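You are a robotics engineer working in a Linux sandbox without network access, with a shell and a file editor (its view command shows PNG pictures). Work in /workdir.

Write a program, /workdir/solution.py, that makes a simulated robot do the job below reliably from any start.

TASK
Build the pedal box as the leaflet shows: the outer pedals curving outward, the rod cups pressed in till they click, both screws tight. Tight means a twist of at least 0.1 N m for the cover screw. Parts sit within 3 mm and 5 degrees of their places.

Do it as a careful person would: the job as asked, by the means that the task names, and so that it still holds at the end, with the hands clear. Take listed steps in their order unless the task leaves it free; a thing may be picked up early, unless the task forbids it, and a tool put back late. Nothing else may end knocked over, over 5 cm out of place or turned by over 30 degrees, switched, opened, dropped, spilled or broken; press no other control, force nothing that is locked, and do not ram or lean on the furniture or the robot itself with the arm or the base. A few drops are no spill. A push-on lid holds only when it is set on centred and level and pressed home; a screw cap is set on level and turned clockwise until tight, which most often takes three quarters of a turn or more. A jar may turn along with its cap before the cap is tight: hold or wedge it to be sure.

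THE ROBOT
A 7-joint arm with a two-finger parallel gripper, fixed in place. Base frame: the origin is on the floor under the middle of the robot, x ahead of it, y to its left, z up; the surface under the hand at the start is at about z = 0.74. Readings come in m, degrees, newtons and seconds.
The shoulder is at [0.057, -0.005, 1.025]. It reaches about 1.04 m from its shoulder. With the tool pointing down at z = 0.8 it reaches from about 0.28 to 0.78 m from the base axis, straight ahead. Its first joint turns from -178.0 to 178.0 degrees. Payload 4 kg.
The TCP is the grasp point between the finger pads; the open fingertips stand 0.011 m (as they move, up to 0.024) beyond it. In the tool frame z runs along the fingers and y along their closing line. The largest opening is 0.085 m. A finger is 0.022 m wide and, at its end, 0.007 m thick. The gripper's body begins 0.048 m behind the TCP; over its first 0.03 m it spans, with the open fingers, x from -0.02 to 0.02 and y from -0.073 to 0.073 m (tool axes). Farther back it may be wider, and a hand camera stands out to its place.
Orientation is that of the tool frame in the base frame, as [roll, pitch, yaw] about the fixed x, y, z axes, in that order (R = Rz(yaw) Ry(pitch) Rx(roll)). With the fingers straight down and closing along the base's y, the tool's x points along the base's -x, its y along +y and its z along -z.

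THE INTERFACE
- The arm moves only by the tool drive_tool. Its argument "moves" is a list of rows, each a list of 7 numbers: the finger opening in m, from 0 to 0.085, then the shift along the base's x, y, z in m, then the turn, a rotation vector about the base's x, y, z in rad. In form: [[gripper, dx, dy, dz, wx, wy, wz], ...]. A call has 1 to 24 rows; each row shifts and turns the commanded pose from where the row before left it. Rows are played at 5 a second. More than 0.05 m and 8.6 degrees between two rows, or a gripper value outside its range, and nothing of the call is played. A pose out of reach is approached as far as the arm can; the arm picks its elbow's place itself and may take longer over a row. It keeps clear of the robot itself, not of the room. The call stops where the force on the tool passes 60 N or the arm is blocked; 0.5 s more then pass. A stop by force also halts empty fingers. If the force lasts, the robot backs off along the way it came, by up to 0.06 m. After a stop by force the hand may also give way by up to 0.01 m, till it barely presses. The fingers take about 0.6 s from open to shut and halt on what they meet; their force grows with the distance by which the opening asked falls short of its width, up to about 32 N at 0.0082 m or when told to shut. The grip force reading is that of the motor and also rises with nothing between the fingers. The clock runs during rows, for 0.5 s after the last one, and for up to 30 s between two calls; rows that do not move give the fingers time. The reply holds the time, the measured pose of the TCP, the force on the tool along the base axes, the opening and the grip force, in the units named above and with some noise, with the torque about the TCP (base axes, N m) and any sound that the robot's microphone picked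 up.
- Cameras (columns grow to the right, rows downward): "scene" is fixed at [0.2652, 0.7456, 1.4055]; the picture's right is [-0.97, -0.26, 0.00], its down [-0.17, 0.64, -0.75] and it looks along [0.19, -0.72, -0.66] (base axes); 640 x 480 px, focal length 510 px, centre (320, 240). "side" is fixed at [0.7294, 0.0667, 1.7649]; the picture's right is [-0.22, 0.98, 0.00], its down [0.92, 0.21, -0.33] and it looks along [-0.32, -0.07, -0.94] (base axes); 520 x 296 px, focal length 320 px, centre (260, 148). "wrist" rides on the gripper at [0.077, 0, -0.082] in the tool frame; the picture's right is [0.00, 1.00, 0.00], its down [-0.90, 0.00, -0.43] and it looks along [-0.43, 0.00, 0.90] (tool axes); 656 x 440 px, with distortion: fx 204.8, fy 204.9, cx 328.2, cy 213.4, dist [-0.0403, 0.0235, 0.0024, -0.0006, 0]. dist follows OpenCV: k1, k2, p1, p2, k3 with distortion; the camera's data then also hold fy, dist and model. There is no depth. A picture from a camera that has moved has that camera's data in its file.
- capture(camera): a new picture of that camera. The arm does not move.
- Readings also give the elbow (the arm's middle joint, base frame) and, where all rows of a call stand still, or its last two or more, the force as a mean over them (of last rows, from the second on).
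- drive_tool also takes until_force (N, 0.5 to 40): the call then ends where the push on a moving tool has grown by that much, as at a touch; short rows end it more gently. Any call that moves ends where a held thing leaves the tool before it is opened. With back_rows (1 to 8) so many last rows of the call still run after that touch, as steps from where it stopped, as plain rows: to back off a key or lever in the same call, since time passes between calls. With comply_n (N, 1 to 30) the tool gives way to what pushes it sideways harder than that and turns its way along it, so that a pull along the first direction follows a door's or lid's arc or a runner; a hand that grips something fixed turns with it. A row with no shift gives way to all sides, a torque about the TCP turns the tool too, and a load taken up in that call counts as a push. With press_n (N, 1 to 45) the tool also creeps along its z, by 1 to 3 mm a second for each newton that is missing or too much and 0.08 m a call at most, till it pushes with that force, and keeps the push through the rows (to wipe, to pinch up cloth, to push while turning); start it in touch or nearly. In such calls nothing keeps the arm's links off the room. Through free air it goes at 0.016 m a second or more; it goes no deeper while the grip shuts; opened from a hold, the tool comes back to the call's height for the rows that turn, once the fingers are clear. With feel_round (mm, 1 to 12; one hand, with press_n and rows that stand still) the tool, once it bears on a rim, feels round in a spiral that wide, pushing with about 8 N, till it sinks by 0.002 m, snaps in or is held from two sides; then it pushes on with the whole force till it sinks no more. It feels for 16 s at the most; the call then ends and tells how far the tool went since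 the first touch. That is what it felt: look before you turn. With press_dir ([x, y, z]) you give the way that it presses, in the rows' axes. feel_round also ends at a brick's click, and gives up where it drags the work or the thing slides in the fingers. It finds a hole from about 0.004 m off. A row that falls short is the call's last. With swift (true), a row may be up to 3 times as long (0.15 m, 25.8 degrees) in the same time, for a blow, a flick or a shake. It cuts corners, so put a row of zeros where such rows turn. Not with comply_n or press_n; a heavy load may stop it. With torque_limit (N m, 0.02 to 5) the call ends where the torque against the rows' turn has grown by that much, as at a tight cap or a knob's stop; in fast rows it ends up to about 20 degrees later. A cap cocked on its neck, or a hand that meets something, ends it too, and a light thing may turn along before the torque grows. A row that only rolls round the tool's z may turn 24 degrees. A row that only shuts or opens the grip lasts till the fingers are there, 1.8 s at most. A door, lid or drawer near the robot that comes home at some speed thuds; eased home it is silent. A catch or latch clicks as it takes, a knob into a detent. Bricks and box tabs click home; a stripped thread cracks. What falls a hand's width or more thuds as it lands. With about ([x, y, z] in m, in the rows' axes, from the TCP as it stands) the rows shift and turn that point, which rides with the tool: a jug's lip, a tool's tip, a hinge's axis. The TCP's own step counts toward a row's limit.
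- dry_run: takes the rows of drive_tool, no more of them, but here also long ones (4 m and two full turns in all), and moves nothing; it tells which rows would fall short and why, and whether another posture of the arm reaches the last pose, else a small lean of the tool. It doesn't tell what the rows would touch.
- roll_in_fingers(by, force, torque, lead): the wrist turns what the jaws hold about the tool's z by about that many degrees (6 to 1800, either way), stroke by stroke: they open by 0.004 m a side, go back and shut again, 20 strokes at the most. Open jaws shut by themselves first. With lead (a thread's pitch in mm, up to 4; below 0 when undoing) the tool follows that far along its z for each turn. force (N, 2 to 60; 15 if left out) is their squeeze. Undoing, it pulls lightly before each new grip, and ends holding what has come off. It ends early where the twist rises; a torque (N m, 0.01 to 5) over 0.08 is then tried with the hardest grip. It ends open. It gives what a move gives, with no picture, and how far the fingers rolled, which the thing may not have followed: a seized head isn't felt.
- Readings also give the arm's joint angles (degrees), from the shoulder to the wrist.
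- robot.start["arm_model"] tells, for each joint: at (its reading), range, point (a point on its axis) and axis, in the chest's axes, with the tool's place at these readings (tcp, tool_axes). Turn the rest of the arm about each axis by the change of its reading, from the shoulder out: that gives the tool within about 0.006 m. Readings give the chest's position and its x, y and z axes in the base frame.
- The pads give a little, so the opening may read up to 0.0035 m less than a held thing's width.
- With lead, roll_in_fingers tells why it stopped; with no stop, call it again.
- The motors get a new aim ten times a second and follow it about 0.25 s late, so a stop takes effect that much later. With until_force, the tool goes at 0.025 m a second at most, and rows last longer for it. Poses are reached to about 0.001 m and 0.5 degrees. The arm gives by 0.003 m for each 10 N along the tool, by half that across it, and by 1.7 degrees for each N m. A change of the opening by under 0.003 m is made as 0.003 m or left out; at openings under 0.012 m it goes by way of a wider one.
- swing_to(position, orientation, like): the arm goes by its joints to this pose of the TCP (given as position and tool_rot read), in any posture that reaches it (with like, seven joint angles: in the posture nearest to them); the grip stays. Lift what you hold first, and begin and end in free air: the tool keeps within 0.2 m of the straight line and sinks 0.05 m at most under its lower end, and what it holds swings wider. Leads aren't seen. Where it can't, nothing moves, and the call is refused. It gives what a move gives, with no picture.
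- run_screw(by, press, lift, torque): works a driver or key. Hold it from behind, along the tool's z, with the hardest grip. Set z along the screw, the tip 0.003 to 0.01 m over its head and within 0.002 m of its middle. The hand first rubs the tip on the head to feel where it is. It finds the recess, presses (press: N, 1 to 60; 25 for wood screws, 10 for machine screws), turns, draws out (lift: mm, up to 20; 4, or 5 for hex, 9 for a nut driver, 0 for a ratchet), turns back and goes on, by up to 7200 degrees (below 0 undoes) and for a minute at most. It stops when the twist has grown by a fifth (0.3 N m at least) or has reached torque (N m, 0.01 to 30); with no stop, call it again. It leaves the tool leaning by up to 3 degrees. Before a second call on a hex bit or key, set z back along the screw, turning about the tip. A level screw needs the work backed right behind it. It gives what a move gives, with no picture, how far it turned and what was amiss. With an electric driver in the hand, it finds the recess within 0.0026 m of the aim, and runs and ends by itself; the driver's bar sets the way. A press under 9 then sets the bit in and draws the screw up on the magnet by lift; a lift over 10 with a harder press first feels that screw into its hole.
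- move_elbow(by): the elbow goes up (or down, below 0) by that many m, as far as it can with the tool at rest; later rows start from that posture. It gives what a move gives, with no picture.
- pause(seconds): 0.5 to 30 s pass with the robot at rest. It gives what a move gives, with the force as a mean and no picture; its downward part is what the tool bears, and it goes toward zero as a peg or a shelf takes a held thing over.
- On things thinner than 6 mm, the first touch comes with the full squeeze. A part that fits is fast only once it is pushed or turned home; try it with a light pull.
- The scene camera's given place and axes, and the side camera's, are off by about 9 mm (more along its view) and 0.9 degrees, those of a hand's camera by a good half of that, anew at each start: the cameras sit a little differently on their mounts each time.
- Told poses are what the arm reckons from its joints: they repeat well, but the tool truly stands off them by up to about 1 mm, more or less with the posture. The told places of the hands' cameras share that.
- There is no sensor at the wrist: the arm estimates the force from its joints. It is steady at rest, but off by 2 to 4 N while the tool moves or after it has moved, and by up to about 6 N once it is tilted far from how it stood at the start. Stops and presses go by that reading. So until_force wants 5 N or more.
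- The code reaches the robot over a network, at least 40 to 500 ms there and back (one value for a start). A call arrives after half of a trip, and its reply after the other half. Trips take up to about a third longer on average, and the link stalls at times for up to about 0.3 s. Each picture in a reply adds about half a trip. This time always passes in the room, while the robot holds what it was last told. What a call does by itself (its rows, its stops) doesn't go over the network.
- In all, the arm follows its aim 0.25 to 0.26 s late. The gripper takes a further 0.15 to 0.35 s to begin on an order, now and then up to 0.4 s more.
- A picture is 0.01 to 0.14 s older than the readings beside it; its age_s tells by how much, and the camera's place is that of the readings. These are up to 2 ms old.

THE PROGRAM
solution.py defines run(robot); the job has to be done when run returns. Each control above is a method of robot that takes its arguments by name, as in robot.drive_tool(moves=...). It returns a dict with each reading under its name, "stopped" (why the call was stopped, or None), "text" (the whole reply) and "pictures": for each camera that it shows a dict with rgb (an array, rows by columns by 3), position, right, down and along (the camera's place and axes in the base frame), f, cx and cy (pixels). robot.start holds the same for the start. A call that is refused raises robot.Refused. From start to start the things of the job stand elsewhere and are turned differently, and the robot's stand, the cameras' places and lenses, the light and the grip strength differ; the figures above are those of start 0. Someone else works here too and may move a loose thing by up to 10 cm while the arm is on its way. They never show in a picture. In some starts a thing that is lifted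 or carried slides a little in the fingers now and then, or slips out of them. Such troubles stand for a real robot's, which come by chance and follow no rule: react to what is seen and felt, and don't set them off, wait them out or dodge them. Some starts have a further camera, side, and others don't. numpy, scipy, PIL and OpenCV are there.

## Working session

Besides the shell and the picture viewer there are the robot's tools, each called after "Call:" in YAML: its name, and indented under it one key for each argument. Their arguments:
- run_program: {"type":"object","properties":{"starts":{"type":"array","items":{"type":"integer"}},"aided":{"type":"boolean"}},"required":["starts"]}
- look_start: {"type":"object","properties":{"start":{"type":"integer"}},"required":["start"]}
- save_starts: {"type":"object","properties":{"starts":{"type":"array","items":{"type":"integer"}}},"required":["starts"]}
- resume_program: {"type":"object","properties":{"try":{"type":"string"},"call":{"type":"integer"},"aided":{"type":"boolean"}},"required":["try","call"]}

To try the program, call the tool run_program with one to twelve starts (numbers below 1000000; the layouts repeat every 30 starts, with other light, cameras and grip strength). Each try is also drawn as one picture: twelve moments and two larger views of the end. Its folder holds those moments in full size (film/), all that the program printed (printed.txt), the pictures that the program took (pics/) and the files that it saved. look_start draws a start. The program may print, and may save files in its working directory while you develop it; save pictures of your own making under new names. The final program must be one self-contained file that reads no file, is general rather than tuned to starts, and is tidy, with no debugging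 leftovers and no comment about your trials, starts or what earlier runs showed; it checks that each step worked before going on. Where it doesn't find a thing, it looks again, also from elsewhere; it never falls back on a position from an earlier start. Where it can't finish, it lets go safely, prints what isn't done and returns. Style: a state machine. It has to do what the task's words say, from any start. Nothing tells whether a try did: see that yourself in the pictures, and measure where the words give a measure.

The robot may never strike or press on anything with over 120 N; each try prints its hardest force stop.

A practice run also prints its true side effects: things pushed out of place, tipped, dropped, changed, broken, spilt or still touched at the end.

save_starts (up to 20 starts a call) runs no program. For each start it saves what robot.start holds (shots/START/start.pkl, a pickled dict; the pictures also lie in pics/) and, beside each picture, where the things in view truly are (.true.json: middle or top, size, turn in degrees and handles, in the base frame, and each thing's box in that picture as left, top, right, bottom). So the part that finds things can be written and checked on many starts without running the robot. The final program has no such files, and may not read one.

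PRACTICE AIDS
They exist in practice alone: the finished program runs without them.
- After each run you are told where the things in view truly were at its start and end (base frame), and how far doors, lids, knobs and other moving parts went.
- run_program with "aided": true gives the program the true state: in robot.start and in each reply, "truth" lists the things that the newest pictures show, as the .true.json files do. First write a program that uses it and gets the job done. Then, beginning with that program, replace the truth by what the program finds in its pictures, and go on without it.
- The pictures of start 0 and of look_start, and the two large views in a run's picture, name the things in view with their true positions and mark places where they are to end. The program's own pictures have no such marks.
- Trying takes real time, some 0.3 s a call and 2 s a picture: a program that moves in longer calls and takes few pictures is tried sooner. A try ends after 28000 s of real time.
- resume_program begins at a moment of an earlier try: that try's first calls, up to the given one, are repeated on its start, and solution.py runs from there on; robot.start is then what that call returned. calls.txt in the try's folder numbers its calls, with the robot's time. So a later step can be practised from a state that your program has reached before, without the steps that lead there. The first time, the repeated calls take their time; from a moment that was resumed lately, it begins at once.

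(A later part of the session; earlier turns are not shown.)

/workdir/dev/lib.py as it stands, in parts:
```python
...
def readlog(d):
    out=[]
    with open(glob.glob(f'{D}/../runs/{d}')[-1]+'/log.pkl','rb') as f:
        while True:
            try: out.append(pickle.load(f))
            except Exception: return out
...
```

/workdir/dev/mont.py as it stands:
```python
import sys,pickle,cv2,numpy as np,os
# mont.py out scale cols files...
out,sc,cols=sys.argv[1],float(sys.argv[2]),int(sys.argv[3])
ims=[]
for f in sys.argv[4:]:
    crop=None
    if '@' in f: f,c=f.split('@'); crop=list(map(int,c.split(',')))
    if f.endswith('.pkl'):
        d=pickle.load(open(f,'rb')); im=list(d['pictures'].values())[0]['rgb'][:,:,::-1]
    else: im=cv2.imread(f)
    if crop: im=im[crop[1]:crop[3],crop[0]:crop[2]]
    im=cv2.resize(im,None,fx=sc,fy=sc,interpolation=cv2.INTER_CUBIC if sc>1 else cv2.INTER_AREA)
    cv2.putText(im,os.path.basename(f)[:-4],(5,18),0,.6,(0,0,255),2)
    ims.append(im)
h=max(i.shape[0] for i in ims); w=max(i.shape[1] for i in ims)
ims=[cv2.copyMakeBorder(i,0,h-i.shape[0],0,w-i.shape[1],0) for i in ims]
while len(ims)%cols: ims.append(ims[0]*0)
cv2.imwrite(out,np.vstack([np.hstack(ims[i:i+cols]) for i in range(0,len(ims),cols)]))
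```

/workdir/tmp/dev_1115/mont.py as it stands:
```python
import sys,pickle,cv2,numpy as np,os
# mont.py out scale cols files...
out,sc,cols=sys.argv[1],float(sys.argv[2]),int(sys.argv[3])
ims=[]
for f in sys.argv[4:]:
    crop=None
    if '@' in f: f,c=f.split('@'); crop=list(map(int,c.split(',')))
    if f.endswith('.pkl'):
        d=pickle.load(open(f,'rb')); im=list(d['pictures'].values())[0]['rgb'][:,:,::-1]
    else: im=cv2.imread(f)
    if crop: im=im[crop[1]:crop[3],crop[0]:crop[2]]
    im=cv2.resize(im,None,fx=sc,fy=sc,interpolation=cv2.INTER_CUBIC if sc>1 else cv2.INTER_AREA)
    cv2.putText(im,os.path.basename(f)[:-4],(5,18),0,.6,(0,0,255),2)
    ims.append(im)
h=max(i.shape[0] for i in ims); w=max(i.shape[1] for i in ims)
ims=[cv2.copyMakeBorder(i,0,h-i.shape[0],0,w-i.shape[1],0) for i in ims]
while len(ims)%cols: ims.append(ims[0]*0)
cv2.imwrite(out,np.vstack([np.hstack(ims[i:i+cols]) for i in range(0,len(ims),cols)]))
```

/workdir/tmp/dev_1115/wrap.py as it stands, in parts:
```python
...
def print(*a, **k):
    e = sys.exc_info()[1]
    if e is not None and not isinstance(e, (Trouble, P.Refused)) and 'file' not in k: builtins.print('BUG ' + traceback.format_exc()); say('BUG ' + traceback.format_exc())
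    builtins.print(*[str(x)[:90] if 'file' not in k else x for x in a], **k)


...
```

Call:
run_program:
  starts: [200,201,202,203,204,205,206,207,208,209]

```text
start 200: the program ran to its end; ended at 2277 s after 1389 calls; force stops 0; side effects: none; picture: runs/044_start200/film.png
truly, at the start (base frame, m): pedal box middle [0.461, 0.263, 0.772], turned -179.0 degrees; felt buffer middle [0.599, 0.129, 0.749], turned 144.0 degrees; soft pedal middle [0.473, 0.561, 0.748], turned -101.0 degrees; felt buffer middle [0.774, -0.029, 0.749], turned -45.0 degrees; sostenuto pedal middle [0.455, 0.376, 0.747], turned -90.0 degrees; felt buffer middle [0.734, -0.092, 0.749], turned -94.0 degrees; sustain pedal middle [0.469, 0.461, 0.748], turned -90.0 degrees; pedal box cover middle [0.463, -0.003, 0.768], turned -96.0 degrees; rod cup middle [0.396, 0.458, 0.764], turned 173.0 degrees; rod cup middle [0.695, 0.179, 0.749], turned -32.0 degrees; rod cup middle [0.696, 0.053, 0.749], turned 176.0 degrees; cover screw middle [0.68, 0.365, 0.744], turned -141.0 degrees; parts block middle [0.658, 0.23, 0.751], turned -90.0 degrees
truly, at the end (base frame, m): pedal box middle [0.461, 0.262, 0.772], turned -178.0 degrees; felt buffer middle [0.46, 0.307, 0.759], turned -165.0 degrees; soft pedal middle [0.536, 0.315, 0.775], turned -179.0 degrees; felt buffer middle [0.39, 0.305, 0.759], turned -148.0 degrees; sostenuto pedal middle [0.46, 0.313, 0.775], turned -178.0 degrees; felt buffer middle [0.529, 0.309, 0.759], turned 133.0 degrees; sustain pedal middle [0.385, 0.311, 0.775], turned -178.0 degrees; pedal box cover middle [0.461, 0.282, 0.824], turned 2.0 degrees; rod cup middle [0.532, 0.208, 0.786], turned -67.0 degrees; rod cup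 middle [0.464, 0.206, 0.786], turned -65.0 degrees; rod cup middle [0.394, 0.204, 0.786], turned -86.0 degrees; cross screwdriver middle [0.672, 0.5, 0.755], turned 68.0 degrees; parts block middle [0.658, 0.23, 0.751], turned -90.0 degrees; hammer head middle [0.608, 0.689, 0.778], turned -180.0 degrees; hammer head middle [0.564, 0.689, 0.778], turned 180.0 degrees; leaflet middle [0.86, 0.262, 0.873], turned -93.0 degrees
fit_felt: the felt does not go into its seat
fit_cup: the fingers did not close on the rod cup
fit_screw: the arm was stopped on its way (out of reach)
The pedal box is built.

start 201: the program ran to its end; ended at 2146 s after 1085 calls; force stops 0; side effects: none; picture: runs/044_start201/film.png
truly, at the start (base frame, m): pedal box middle [0.535, 0.13, 0.772], turned -90.0 degrees; felt buffer middle [0.638, -0.075, 0.749], turned -178.0 degrees; soft pedal middle [0.481, 0.442, 0.748], turned -85.0 degrees; felt buffer middle [0.621, -0.181, 0.749], turned 66.0 degrees; sostenuto pedal middle [0.491, 0.302, 0.747], turned -90.0 degrees; felt buffer middle [0.746, -0.15, 0.749], turned 96.0 degrees; sustain pedal middle [0.469, 0.361, 0.748], turned -90.0 degrees; pedal box cover middle [0.446, -0.143, 0.768], turned -142.0 degrees; rod cup middle [0.415, 0.03, 0.749], turned -179.0 degrees; rod cup middle [0.375, 0.209, 0.749], turned -62.0 degrees; rod cup middle [0.432, 0.07, 0.749], turned -27.0 degrees; cover screw middle [0.405, 0.121, 0.744], turned -157.0 degrees; cover screw middle [0.638, -0.13, 0.744], turned -17.0 degrees; red plug middle [0.47, -0.323, 0.747], turned 0.0 degrees; yellow plug middle [0.509, -0.329, 0.747], turned 0.0 degrees; black plug middle [0.392, -0.311, 0.747], turned 0.0 degrees
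truly, at the end (base frame, m): pedal box middle [0.535, 0.13, 0.772], turned -90.0 degrees; felt buffer middle [0.49, 0.201, 0.759], turned -27.0 degrees; soft pedal middle [0.484, 0.205, 0.775], turned -90.0 degrees; felt buffer middle [0.49, 0.131, 0.759], turned 157.0 degrees; sostenuto pedal middle [0.484, 0.13, 0.775], turned -91.0 degrees; felt buffer middle [0.491, 0.06, 0.759], turned -101.0 degrees; sustain pedal middle [0.484, 0.055, 0.775], turned -90.0 degrees; pedal box cover middle [0.515, 0.13, 0.824], turned -90.0 degrees; rod cup middle [0.591, 0.061, 0.786], turned -73.0 degrees; rod cup middle [0.591, 0.2, 0.786], turned -51.0 degrees; rod cup middle [0.591, 0.129, 0.786], turned -69.0 degrees; cross screwdriver middle [0.655, 0.412, 0.755], turned 89.0 degrees; parts block middle [0.658, 0.13, 0.751], turned -90.0 degrees; hammer head middle [0.608, 0.589, 0.778], turned -180.0 degrees; hammer head middle [0.564, 0.589, 0.778], turned 180.0 degrees; leaflet middle [0.825, 0.127, 0.873], turned -82.0 degrees
fit_cover: the cover has slipped out of the fingers
The pedal box is built.

start 202: the program ran to its end; ended at 2398 s after 1108 calls; force stops 0; side effects: none; picture: runs/044_start202/film.png
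truly, at the start (base frame, m): pedal box middle [0.635, 0.08, 0.772], turned -90.0 degrees; felt buffer middle [0.852, -0.114, 0.749], turned -77.0 degrees; soft pedal middle [0.596, 0.399, 0.748], turned -98.0 degrees; felt buffer middle [0.62, -0.301, 0.749], turned 149.0 degrees; sostenuto pedal middle [0.591, 0.252, 0.747], turned -90.0 degrees; felt buffer middle [0.845, -0.186, 0.749], turned 63.0 degrees; sustain pedal middle [0.565, 0.338, 0.748], turned -98.0 degrees; pedal box cover middle [0.659, -0.154, 0.768], turned -3.0 degrees; rod cup middle [0.723, 0.139, 0.749], turned -5.0 degrees; rod cup middle [0.686, 0.353, 0.75], turned -54.0 degrees; rod cup middle [0.601, 0.368, 0.749], turned 1.0 degrees; cover screw middle [0.479, -0.1, 0.744], turned -174.0 degrees; cover screw middle [0.47, 0.12, 0.744], turned 167.0 degrees
truly, at the end (base frame, m): pedal box middle [0.635, 0.08, 0.772], turned -90.0 degrees; felt buffer middle [0.59, 0.01, 0.759], turned 43.0 degrees; soft pedal middle [0.584, 0.156, 0.775], turned -90.0 degrees; felt buffer middle [0.591, 0.15, 0.759], turned -46.0 degrees; sostenuto pedal middle [0.584, 0.081, 0.775], turned -90.0 degrees; felt buffer middle [0.59, 0.08, 0.759], turned 67.0 degrees; sustain pedal middle [0.584, 0.005, 0.775], turned -91.0 degrees; pedal box cover middle [0.615, 0.081, 0.824], turned 90.0 degrees; rod cup middle [0.691, 0.151, 0.786], turned 93.0 degrees; rod cup middle [0.691, 0.009, 0.786], turned -111.0 degrees; rod cup middle [0.691, 0.081, 0.786], turned 126.0 degrees; cover screw middle [0.616, 0.196, 0.803], turned -91.0 degrees; cross screwdriver middle [0.769, 0.313, 0.755], turned 90.0 degrees; leaflet middle [0.945, 0.181, 0.873], turned -101.0 degrees; parts block middle [0.758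, 0.08, 0.751], turned -90.0 degrees; hammer head middle [0.708, 0.539, 0.778], turned -180.0 degrees
The pedal box is built.

start 203: the program ran to its end; ended at 2225 s after 1204 calls; force stops 0; side effects: none; picture: runs/044_start203/film.png
truly, at the start (base frame, m): pedal box middle [0.536, 0.176, 0.772], turned -91.0 degrees; felt buffer middle [0.806, -0.018, 0.749], turned 102.0 degrees; soft pedal middle [0.452, 0.509, 0.748], turned -109.0 degrees; felt buffer middle [0.488, 0.003, 0.749], turned 78.0 degrees; sostenuto pedal middle [0.491, 0.352, 0.747], turned -90.0 degrees; felt buffer middle [0.713, -0.129, 0.749], turned 49.0 degrees; sustain pedal middle [0.469, 0.411, 0.748], turned -90.0 degrees; pedal box cover middle [0.381, 0.085, 0.768], turned -89.0 degrees; rod cup middle [0.616, -0.038, 0.749], turned -154.0 degrees; rod cup middle [0.718, 0.306, 0.749], turned 29.0 degrees; rod cup middle [0.429, 0.492, 0.753], turned -135.0 degrees; cover screw middle [0.418, -0.123, 0.744], turned 176.0 degrees; cover screw middle [0.566, -0.068, 0.744], turned -137.0 degrees; black plug middle [0.392, -0.261, 0.747], turned 0.0 degrees; red plug middle [0.47, -0.273, 0.747], turned 0.0 degrees; yellow plug middle [0.509, -0.279, 0.747], turned 0.0 degrees
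truly, at the end (base frame, m): pedal box middle [0.536, 0.176, 0.772], turned -92.0 degrees; felt buffer middle [0.49, 0.107, 0.759], turned -111.0 degrees; soft pedal middle [0.488, 0.253, 0.775], turned -92.0 degrees; felt buffer middle [0.494, 0.247, 0.759], turned -178.0 degrees; sostenuto pedal middle [0.485, 0.178, 0.775], turned -92.0 degrees; felt buffer middle [0.492, 0.176, 0.759], turned 124.0 degrees; sustain pedal middle [0.483, 0.102, 0.775], turned -92.0 degrees; pedal box cover middle [0.517, 0.177, 0.824], turned -92.0 degrees; rod cup middle [0.592, 0.173, 0.786], turned -107.0 degrees; rod cup middle [0.59, 0.103, 0.786], turned -69.0 degrees; rod cup middle [0.594, 0.245, 0.786], turned -101.0 degrees; cover screw middle [0.519, 0.292, 0.803], turned -179.0 degrees; cross screwdriver middle [0.675, 0.445, 0.755], turned 94.0 degrees; parts block middle [0.658, 0.18, 0.751], turned -90.0 degrees; leaflet middle [0.873, 0.239, 0.873], turned -90.0 degrees; hammer head middle [0.608, 0.639, 0.778], turned -180.0 degrees
fit_pedal: the cover has slipped out of the fingers
fit_screw: the arm was stopped on its way (the held thing left the tool; the commanded pose is now the measured one)
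The pedal box is built.

start 204: the program ran to its end; ended at 1683 s after 948 calls; force stops 0; side effects: none; picture: runs/044_start204/film.png
truly, at the start (base frame, m): pedal box middle [0.585, 0.024, 0.772], turned -90.0 degrees; felt buffer middle [0.815, -0.31, 0.749], turned 104.0 degrees; soft pedal middle [0.533, 0.386, 0.748], turned -88.0 degrees; felt buffer middle [0.699, -0.166, 0.749], turned -40.0 degrees; sostenuto pedal middle [0.555, 0.196, 0.747], turned -88.0 degrees; felt buffer middle [0.529, -0.327, 0.749], turned 24.0 degrees; sustain pedal middle [0.514, 0.291, 0.748], turned -92.0 degrees; pedal box cover middle [0.532, -0.205, 0.768], turned 0.0 degrees; rod cup middle [0.467, -0.01, 0.749], turned 156.0 degrees; rod cup middle [0.681, 0.244, 0.749], turned 17.0 degrees; rod cup middle [0.746, 0.095, 0.749], turned -101.0 degrees; cover screw middle [0.765, -0.223, 0.744], turned -157.0 degrees; cover screw middle [0.753, -0.155, 0.744], turned -2.0 degrees; black plug middle [0.442, -0.411, 0.747], turned 0.0 degrees; red plug middle [0.52, -0.423, 0.747], turned 0.0 degrees; white plug middle [0.402, -0.441, 0.747], turned 0.0 degrees
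truly, at the end (base frame, m): pedal box middle [0.584, 0.024, 0.772], turned -90.0 degrees; felt buffer middle [0.539, -0.046, 0.759], turned 70.0 degrees; soft pedal middle [0.533, 0.1, 0.775], turned -90.0 degrees; felt buffer middle [0.539, 0.095, 0.759], turned -9.0 degrees; sostenuto pedal middle [0.533, 0.025, 0.775], turned -90.0 degrees; felt buffer middle [0.539, 0.024, 0.759], turned 143.0 degrees; sustain pedal middle [0.533, -0.052, 0.775], turned -90.0 degrees; pedal box cover middle [0.564, 0.024, 0.824], turned 90.0 degrees; rod cup middle [0.64, -0.046, 0.786], turned 67.0 degrees; rod cup middle [0.64, 0.025, 0.786], turned -96.0 degrees; rod cup middle [0.64, 0.094, 0.786], turned -103.0 degrees; cross screwdriver middle [0.72, 0.287, 0.755], turned 87.0 degrees; parts block middle [0.708, 0.03, 0.751], turned -90.0 degrees; leaflet middle [0.905, 0.03, 0.873], turned -97.0 degrees; hammer head middle [0.658, 0.489, 0.778], turned -180.0 degrees; hammer head middle [0.614, 0.489, 0.778], turned 180.0 degrees
The pedal box is built.

start 205: the program ran to its end; ended at 1786 s after 1033 calls; force stops 0; side effects: none; picture: runs/044_start205/film.png
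truly, at the start (base frame, m): pedal box middle [0.424, 0.006, 0.772], turned 3.0 degrees; felt buffer middle [0.403, 0.141, 0.749], turned -94.0 degrees; soft pedal middle [0.45, 0.387, 0.748], turned -89.0 degrees; felt buffer middle [0.664, 0.103, 0.749], turned -67.0 degrees; sostenuto pedal middle [0.426, 0.243, 0.747], turned -93.0 degrees; felt buffer middle [0.684, -0.169, 0.749], turned -106.0 degrees; sustain pedal middle [0.409, 0.316, 0.748], turned -90.0 degrees; pedal box cover middle [0.444, -0.201, 0.768], turned 5.0 degrees; rod cup middle [0.528, 0.402, 0.753], turned 125.0 degrees; rod cup middle [0.488, 0.428, 0.749], turned -124.0 degrees; rod cup middle [0.419, 0.116, 0.749], turned -66.0 degrees; cover screw middle [0.49, 0.17, 0.744], turned 103.0 degrees; cover screw middle [0.446, 0.169, 0.744], turned -155.0 degrees; parts block middle [0.608, 0.08, 0.751], turned -90.0 degrees; leaflet middle [0.826, 0.072, 0.873], turned -92.0 degrees
truly, at the end (base frame, m): pedal box middle [0.424, 0.005, 0.772], turned 3.0 degrees; felt buffer middle [0.356, -0.043, 0.759], turned -93.0 degrees; soft pedal middle [0.35, -0.049, 0.775], turned 3.0 degrees; felt buffer middle [0.426, -0.04, 0.759], turned 173.0 degrees; sostenuto pedal middle [0.426, -0.046, 0.775], turned 3.0 degrees; felt buffer middle [0.496, -0.036, 0.759], turned -60.0 degrees; sustain pedal middle [0.5, -0.042, 0.775], turned 3.0 degrees; pedal box cover middle [0.425, -0.015, 0.824], turned 3.0 degrees; rod cup middle [0.49, 0.064, 0.786], turned 48.0 degrees; rod cup middle [0.351, 0.058, 0.786], turned -89.0 degrees; rod cup middle [0.421, 0.061, 0.786], turned -91.0 degrees; cross screwdriver middle [0.634, 0.305, 0.755], turned 95.0 degrees; parts block middle [0.608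, 0.08, 0.751], turned -90.0 degrees; leaflet middle [0.826, 0.072, 0.873], turned -92.0 degrees; hammer head middle [0.558, 0.539, 0.778], turned -180.0 degrees; hammer head middle [0.514, 0.539, 0.778], turned 180.0 degrees
fit_felt: the fingers did not close on the felt
The pedal box is built.

start 206: the program ran to its end; ended at 1799 s after 986 calls; force stops 0; side effects: none; picture: runs/044_start206/film.png
truly, at the start (base frame, m): pedal box middle [0.588, 0.129, 0.772], turned 89.0 degrees; felt buffer middle [0.564, -0.199, 0.749], turned 81.0 degrees; soft pedal middle [0.496, 0.462, 0.748], turned -97.0 degrees; felt buffer middle [0.889, -0.075, 0.749], turned -41.0 degrees; sostenuto pedal middle [0.541, 0.302, 0.747], turned -90.0 degrees; felt buffer middle [0.779, 0.065, 0.749], turned -156.0 degrees; sustain pedal middle [0.519, 0.361, 0.748], turned -90.0 degrees; pedal box cover middle [0.547, -0.112, 0.768], turned -1.0 degrees; rod cup middle [0.475, 0.206, 0.749], turned 12.0 degrees; rod cup middle [0.721, -0.036, 0.749], turned 71.0 degrees; rod cup middle [0.439, 0.165, 0.749], turned 20.0 degrees; cover screw middle [0.478, 0.091, 0.744], turned 155.0 degrees; cover screw middle [0.522, -0.021, 0.744], turned 139.0 degrees; black plug middle [0.442, -0.311, 0.747], turned 0.0 degrees; white plug middle [0.402, -0.341, 0.747], turned 0.0 degrees; blue plug middle [0.481, -0.351, 0.747], turned 0.0 degrees
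truly, at the end (base frame, m): pedal box middle [0.588, 0.129, 0.772], turned 89.0 degrees; felt buffer middle [0.632, 0.059, 0.759], turned 22.0 degrees; soft pedal middle [0.638, 0.053, 0.775], turned 89.0 degrees; felt buffer middle [0.633, 0.198, 0.759], turned 59.0 degrees; sostenuto pedal middle [0.639, 0.128, 0.775], turned 89.0 degrees; felt buffer middle [0.633, 0.128, 0.759], turned -21.0 degrees; sustain pedal middle [0.64, 0.203, 0.775], turned 90.0 degrees; pedal box cover middle [0.608, 0.129, 0.824], turned 89.0 degrees; rod cup middle [0.532, 0.129, 0.786], turned 127.0 degrees; rod cup middle [0.531, 0.061, 0.786], turned 118.0 degrees; rod cup middle [0.533, 0.198, 0.786], turned -111.0 degrees; cover screw middle [0.609, 0.245, 0.803], turned 64.0 degrees; cross screwdriver middle [0.776, 0.335, 0.755], turned 82.0 degrees; leaflet middle [0.927, 0.19, 0.873], turned -89.0 degrees; parts block middle [0.708, 0.13, 0.751], turned -90.0 degrees; hammer head middle [0.658, 0.588, 0.778], turned -180.0 degrees
The pedal box is built.

start 207: the program ran to its end; ended at 1853 s after 1068 calls; force stops 0; side effects: none; picture: runs/044_start207/film.png
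truly, at the start (base frame, m): pedal box middle [0.46, 0.221, 0.772], turned -39.0 degrees; felt buffer middle [0.715, 0.054, 0.749], turned 116.0 degrees; soft pedal middle [0.482, 0.555, 0.748], turned -83.0 degrees; felt buffer middle [0.767, 0.015, 0.749], turned -174.0 degrees; sostenuto pedal middle [0.491, 0.402, 0.747], turned -90.0 degrees; felt buffer middle [0.829, -0.014, 0.749], turned 145.0 degrees; sustain pedal middle [0.469, 0.461, 0.748], turned -90.0 degrees; pedal box cover middle [0.514, -0.019, 0.768], turned 2.0 degrees; rod cup middle [0.521, 0.547, 0.763], turned -171.0 degrees; rod cup middle [0.682, 0.106, 0.749], turned 93.0 degrees; rod cup middle [0.646, 0.079, 0.749], turned -62.0 degrees; cover screw middle [0.741, 0.399, 0.744], turned 5.0 degrees; cover screw middle [0.533, -0.152, 0.744], turned -149.0 degrees; red plug middle [0.47, -0.223, 0.747], turned 0.0 degrees; black plug middle [0.392, -0.211, 0.747], turned 0.0 degrees; yellow plug middle [0.509, -0.229, 0.747], turned 0.0 degrees
truly, at the end (base frame, m): pedal box middle [0.46, 0.222, 0.772], turned -39.0 degrees; felt buffer middle [0.377, 0.23, 0.759], turned 123.0 degrees; soft pedal middle [0.369, 0.229, 0.775], turned -39.0 degrees; felt buffer middle [0.432, 0.187, 0.759], turned 168.0 degrees; sostenuto pedal middle [0.428, 0.182, 0.775], turned -39.0 degrees; felt buffer middle [0.486, 0.142, 0.759], turned 146.0 degrees; sustain pedal middle [0.487, 0.135, 0.775], turned -39.0 degrees; pedal box cover middle [0.447, 0.206, 0.824], turned 141.0 degrees; rod cup middle [0.55, 0.221, 0.786], turned -120.0 degrees; rod cup middle [0.495, 0.265, 0.786], turned 110.0 degrees; rod cup middle [0.44, 0.309, 0.786], turned 102.0 degrees; cross screwdriver middle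 [0.659, 0.479, 0.755], turned 90.0 degrees; parts block middle [0.658, 0.23, 0.751], turned -90.0 degrees; leaflet middle [0.866, 0.264, 0.873], turned -89.0 degrees; hammer head middle [0.608, 0.689, 0.778], turned -180.0 degrees; hammer head middle [0.564, 0.689, 0.778], turned 180.0 degrees
fit_felt: the fingers did not close on the felt
The pedal box is built.

start 208: the program ran to its end; ended at 2383 s after 1426 calls; force stops 0; side effects: none; picture: runs/044_start208/film.png
truly, at the start (base frame, m): pedal box middle [0.611, 0.141, 0.772], turned -90.0 degrees; felt buffer middle [0.504, -0.212, 0.749], turned -2.0 degrees; soft pedal middle [0.592, 0.44, 0.748], turned -92.0 degrees; felt buffer middle [0.504, 0.002, 0.749], turned 126.0 degrees; sostenuto pedal middle [0.49, 0.195, 0.747], turned -3.0 degrees; felt buffer middle [0.824, 0.052, 0.749], turned 35.0 degrees; sustain pedal middle [0.569, 0.361, 0.748], turned -90.0 degrees; pedal box cover middle [0.603, -0.097, 0.768], turned -1.0 degrees; rod cup middle [0.556, 0.445, 0.763], turned 14.0 degrees; rod cup middle [0.53, 0.334, 0.749], turned -113.0 degrees; rod cup middle [0.818, -0.092, 0.749], turned 41.0 degrees; cover screw middle [0.82, 0.011, 0.744], turned 29.0 degrees; cover screw middle [0.709, 0.295, 0.744], turned -107.0 degrees; hammer head middle [0.532, 0.588, 0.778], turned -180.0 degrees
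truly, at the end (base frame, m): pedal box middle [0.611, 0.141, 0.772], turned -90.0 degrees; felt buffer middle [0.566, 0.141, 0.759], turned 87.0 degrees; soft pedal middle [0.56, 0.215, 0.775], turned -90.0 degrees; felt buffer middle [0.565, 0.211, 0.759], turned -133.0 degrees; sostenuto pedal middle [0.56, 0.141, 0.775], turned -90.0 degrees; felt buffer middle [0.567, 0.07, 0.759], turned 19.0 degrees; sustain pedal middle [0.56, 0.065, 0.775], turned -90.0 degrees; pedal box cover middle [0.591, 0.141, 0.824], turned 90.0 degrees; rod cup middle [0.667, 0.21, 0.786], turned -53.0 degrees; rod cup middle [0.667, 0.071, 0.786], turned -171.0 degrees; rod cup middle [0.667, 0.141, 0.786], turned -76.0 degrees; cover screw middle [0.592, 0.025, 0.803], turned -95.0 degrees; cross screwdriver middle [0.788, 0.389, 0.755], turned 88.0 degrees; parts block middle [0.758, 0.13, 0.751], turned -90.0 degrees; leaflet middle [0.972, 0.189, 0.873], turned -89.0 degrees; hammer head middle [0.708, 0.588, 0.778], turned -180.0 degrees
fit_pedal: the hand was stopped short of its aim (stopped in row 15: the force on the tool changed by as much as was asked; the commanded pose now lies on the row's line, as far along as the tool got)
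fit_cover: the arm was stopped on its way (the held thing left the tool; the commanded pose is now the measured one)
nudge: no way to grip the next part was found
nudge: the screw is not where it was seen
The pedal box is built.

start 209: the program ran to its end; ended at 1855 s after 1066 calls; force stops 0; side effects: none; picture: runs/044_start209/film.png
truly, at the start (base frame, m): pedal box middle [0.469, 0.066, 0.772], turned 98.0 degrees; felt buffer middle [0.609, 0.074, 0.749], turned -102.0 degrees; soft pedal middle [0.443, 0.402, 0.748], turned -87.0 degrees; felt buffer middle [0.728, 0.083, 0.749], turned 143.0 degrees; sostenuto pedal middle [0.482, 0.25, 0.747], turned -91.0 degrees; felt buffer middle [0.731, 0.007, 0.749], turned 44.0 degrees; sustain pedal middle [0.469, 0.311, 0.748], turned -90.0 degrees; pedal box cover middle [0.547, -0.152, 0.768], turned -1.0 degrees; rod cup middle [0.415, 0.339, 0.749], turned 110.0 degrees; rod cup middle [0.504, 0.318, 0.763], turned 35.0 degrees; rod cup middle [0.565, -0.238, 0.749], turned 55.0 degrees; cover screw middle [0.612, 0.016, 0.744], turned -82.0 degrees; cover screw middle [0.51, -0.262, 0.744], turned -96.0 degrees; cross screwdriver middle [0.649, 0.324, 0.755], turned 93.0 degrees; parts block middle [0.658, 0.08, 0.751], turned -90.0 degrees; hammer head middle [0.432, 0.539, 0.778], turned -180.0 degrees
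truly, at the end (base frame, m): pedal box middle [0.469, 0.065, 0.772], turned 98.0 degrees; felt buffer middle [0.513, 0.072, 0.759], turned -65.0 degrees; soft pedal middle [0.53, -0.003, 0.775], turned 98.0 degrees; felt buffer middle [0.504, 0.141, 0.759], turned -163.0 degrees; sostenuto pedal middle [0.52, 0.071, 0.775], turned 97.0 degrees; felt buffer middle [0.523, 0.002, 0.759], turned 81.0 degrees; sustain pedal middle [0.509, 0.147, 0.775], turned 98.0 degrees; pedal box cover middle [0.489, 0.068, 0.824], turned 98.0 degrees; rod cup middle [0.414, 0.058, 0.786], turned 77.0 degrees; rod cup middle [0.424, -0.012, 0.786], turned -90.0 degrees; rod cup middle [0.404, 0.127, 0.786], turned 140.0 degrees; cover screw middle [0.473, 0.183, 0.803], turned -101.0 degrees; cover screw middle [0.505, -0.047, 0.803], turned 11.0 degrees; cross screwdriver middle [0.649, 0.323, 0.755], turned 93.0 degrees; parts block middle [0.658, 0.08, 0.751], turned -90.0 degrees; leaflet middle [0.865, 0.156, 0.873], turned -92.0 degrees
fit_pedal: the fingers did not close on the soft pedal
The pedal box is built.
```

```bash
cd /workdir && md5sum solution.py; python dev/ends.py 044 200:.461,.262,-178 201:.535,.13,-90 202:.635,.08,-90 203:.536,.176,-92 204:.584,.024,-90 205:.424,.005,3 206:.588,.129,89 207:.46,.222,-39 208:.611,.141,-90 209:.469,.065,98; cd dev; python - <<'E'
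from lib import *
for d in sorted(glob.glob('/workdir/runs/0[234]*')):
    s=int(d.split('start')[-1])
    if s%30!=20 or not os.path.exists(d+'/log.pkl'): continue
    L=readlog(os.path.basename(d))
    c=[(t['centre'],t['yaw']) for n,k,r in L if isinstance(r,dict) for t in (r.get('truth') or []) if t['name']=='cross screwdriver']
    if c: print(os.path.basename(d),c[0],c[-1])
E
```

```text
8e78ba746420123a557627fc18ed0706  solution.py
ok
022_start20 ([0.671, 0.5, 0.755], 68.0) ([0.671, 0.5, 0.755], 68.0)
030_start20 ([0.671, 0.5, 0.755], 68.0) ([0.672, 0.5, 0.755], 68.0)
035_start140 ([0.671, 0.5, 0.755], 68.0) ([0.672, 0.501, 0.755], 68.0)
041_start170 ([0.671, 0.5, 0.755], 68.0) ([0.671, 0.5, 0.755], 68.0)
```

View /workdir/tmp/ends_044.png

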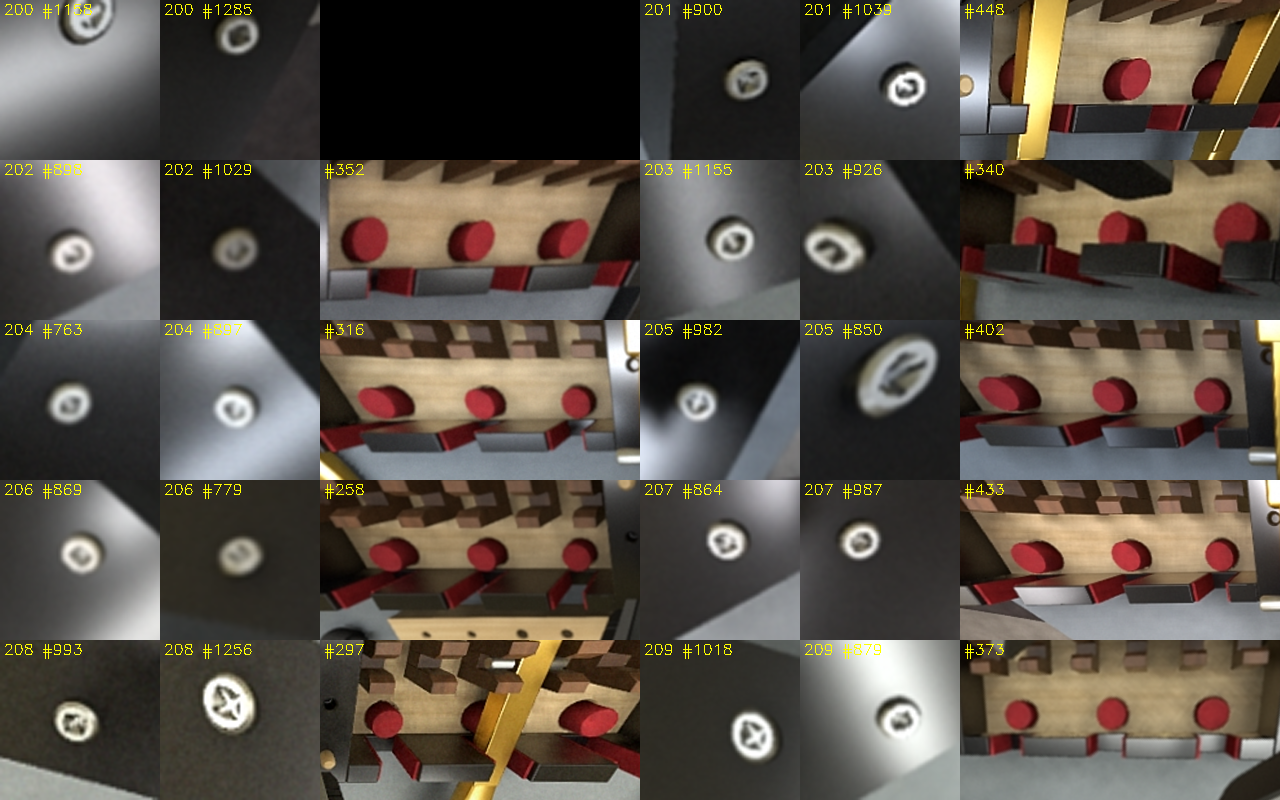

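View /workdir/runs/044_start208/film.png

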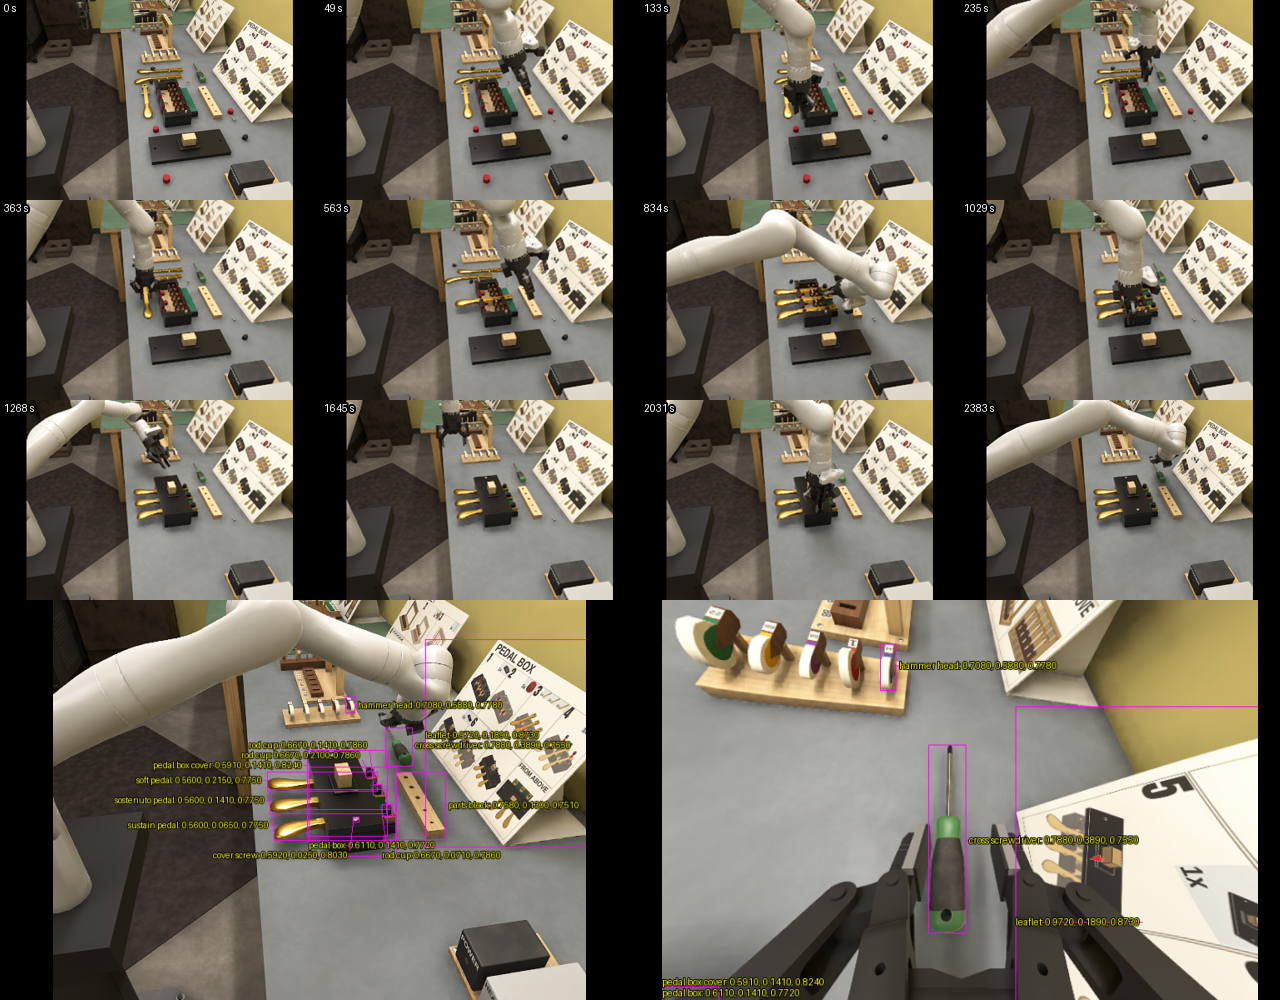

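```bash
cd /workdir && ls runs/044_start200/pics | grep png | sed 's/_wrist.png//' | sort -n | tail -32 | tr '\n' ' '; ls runs/044_start200/film | tail -2; python dev/mont.py tmp/m.png 1 2 runs/044_start200/pics/1158_wrist.png runs/044_start200/pics/1285_wrist.png $(ls runs/044_start200/film/* | tail -2) && echo made
```

```text
1213 1216 1219 1228 1231 1239 1242 1282 1285 1291 1294 1297 1306 1314 1323 1327 1330 1339 1345 1349 1352 1360 1380 1383 1386 1394 1418 1428 1431 1434 1443 1451 10_1897s.png
11_2277s.png
made
```

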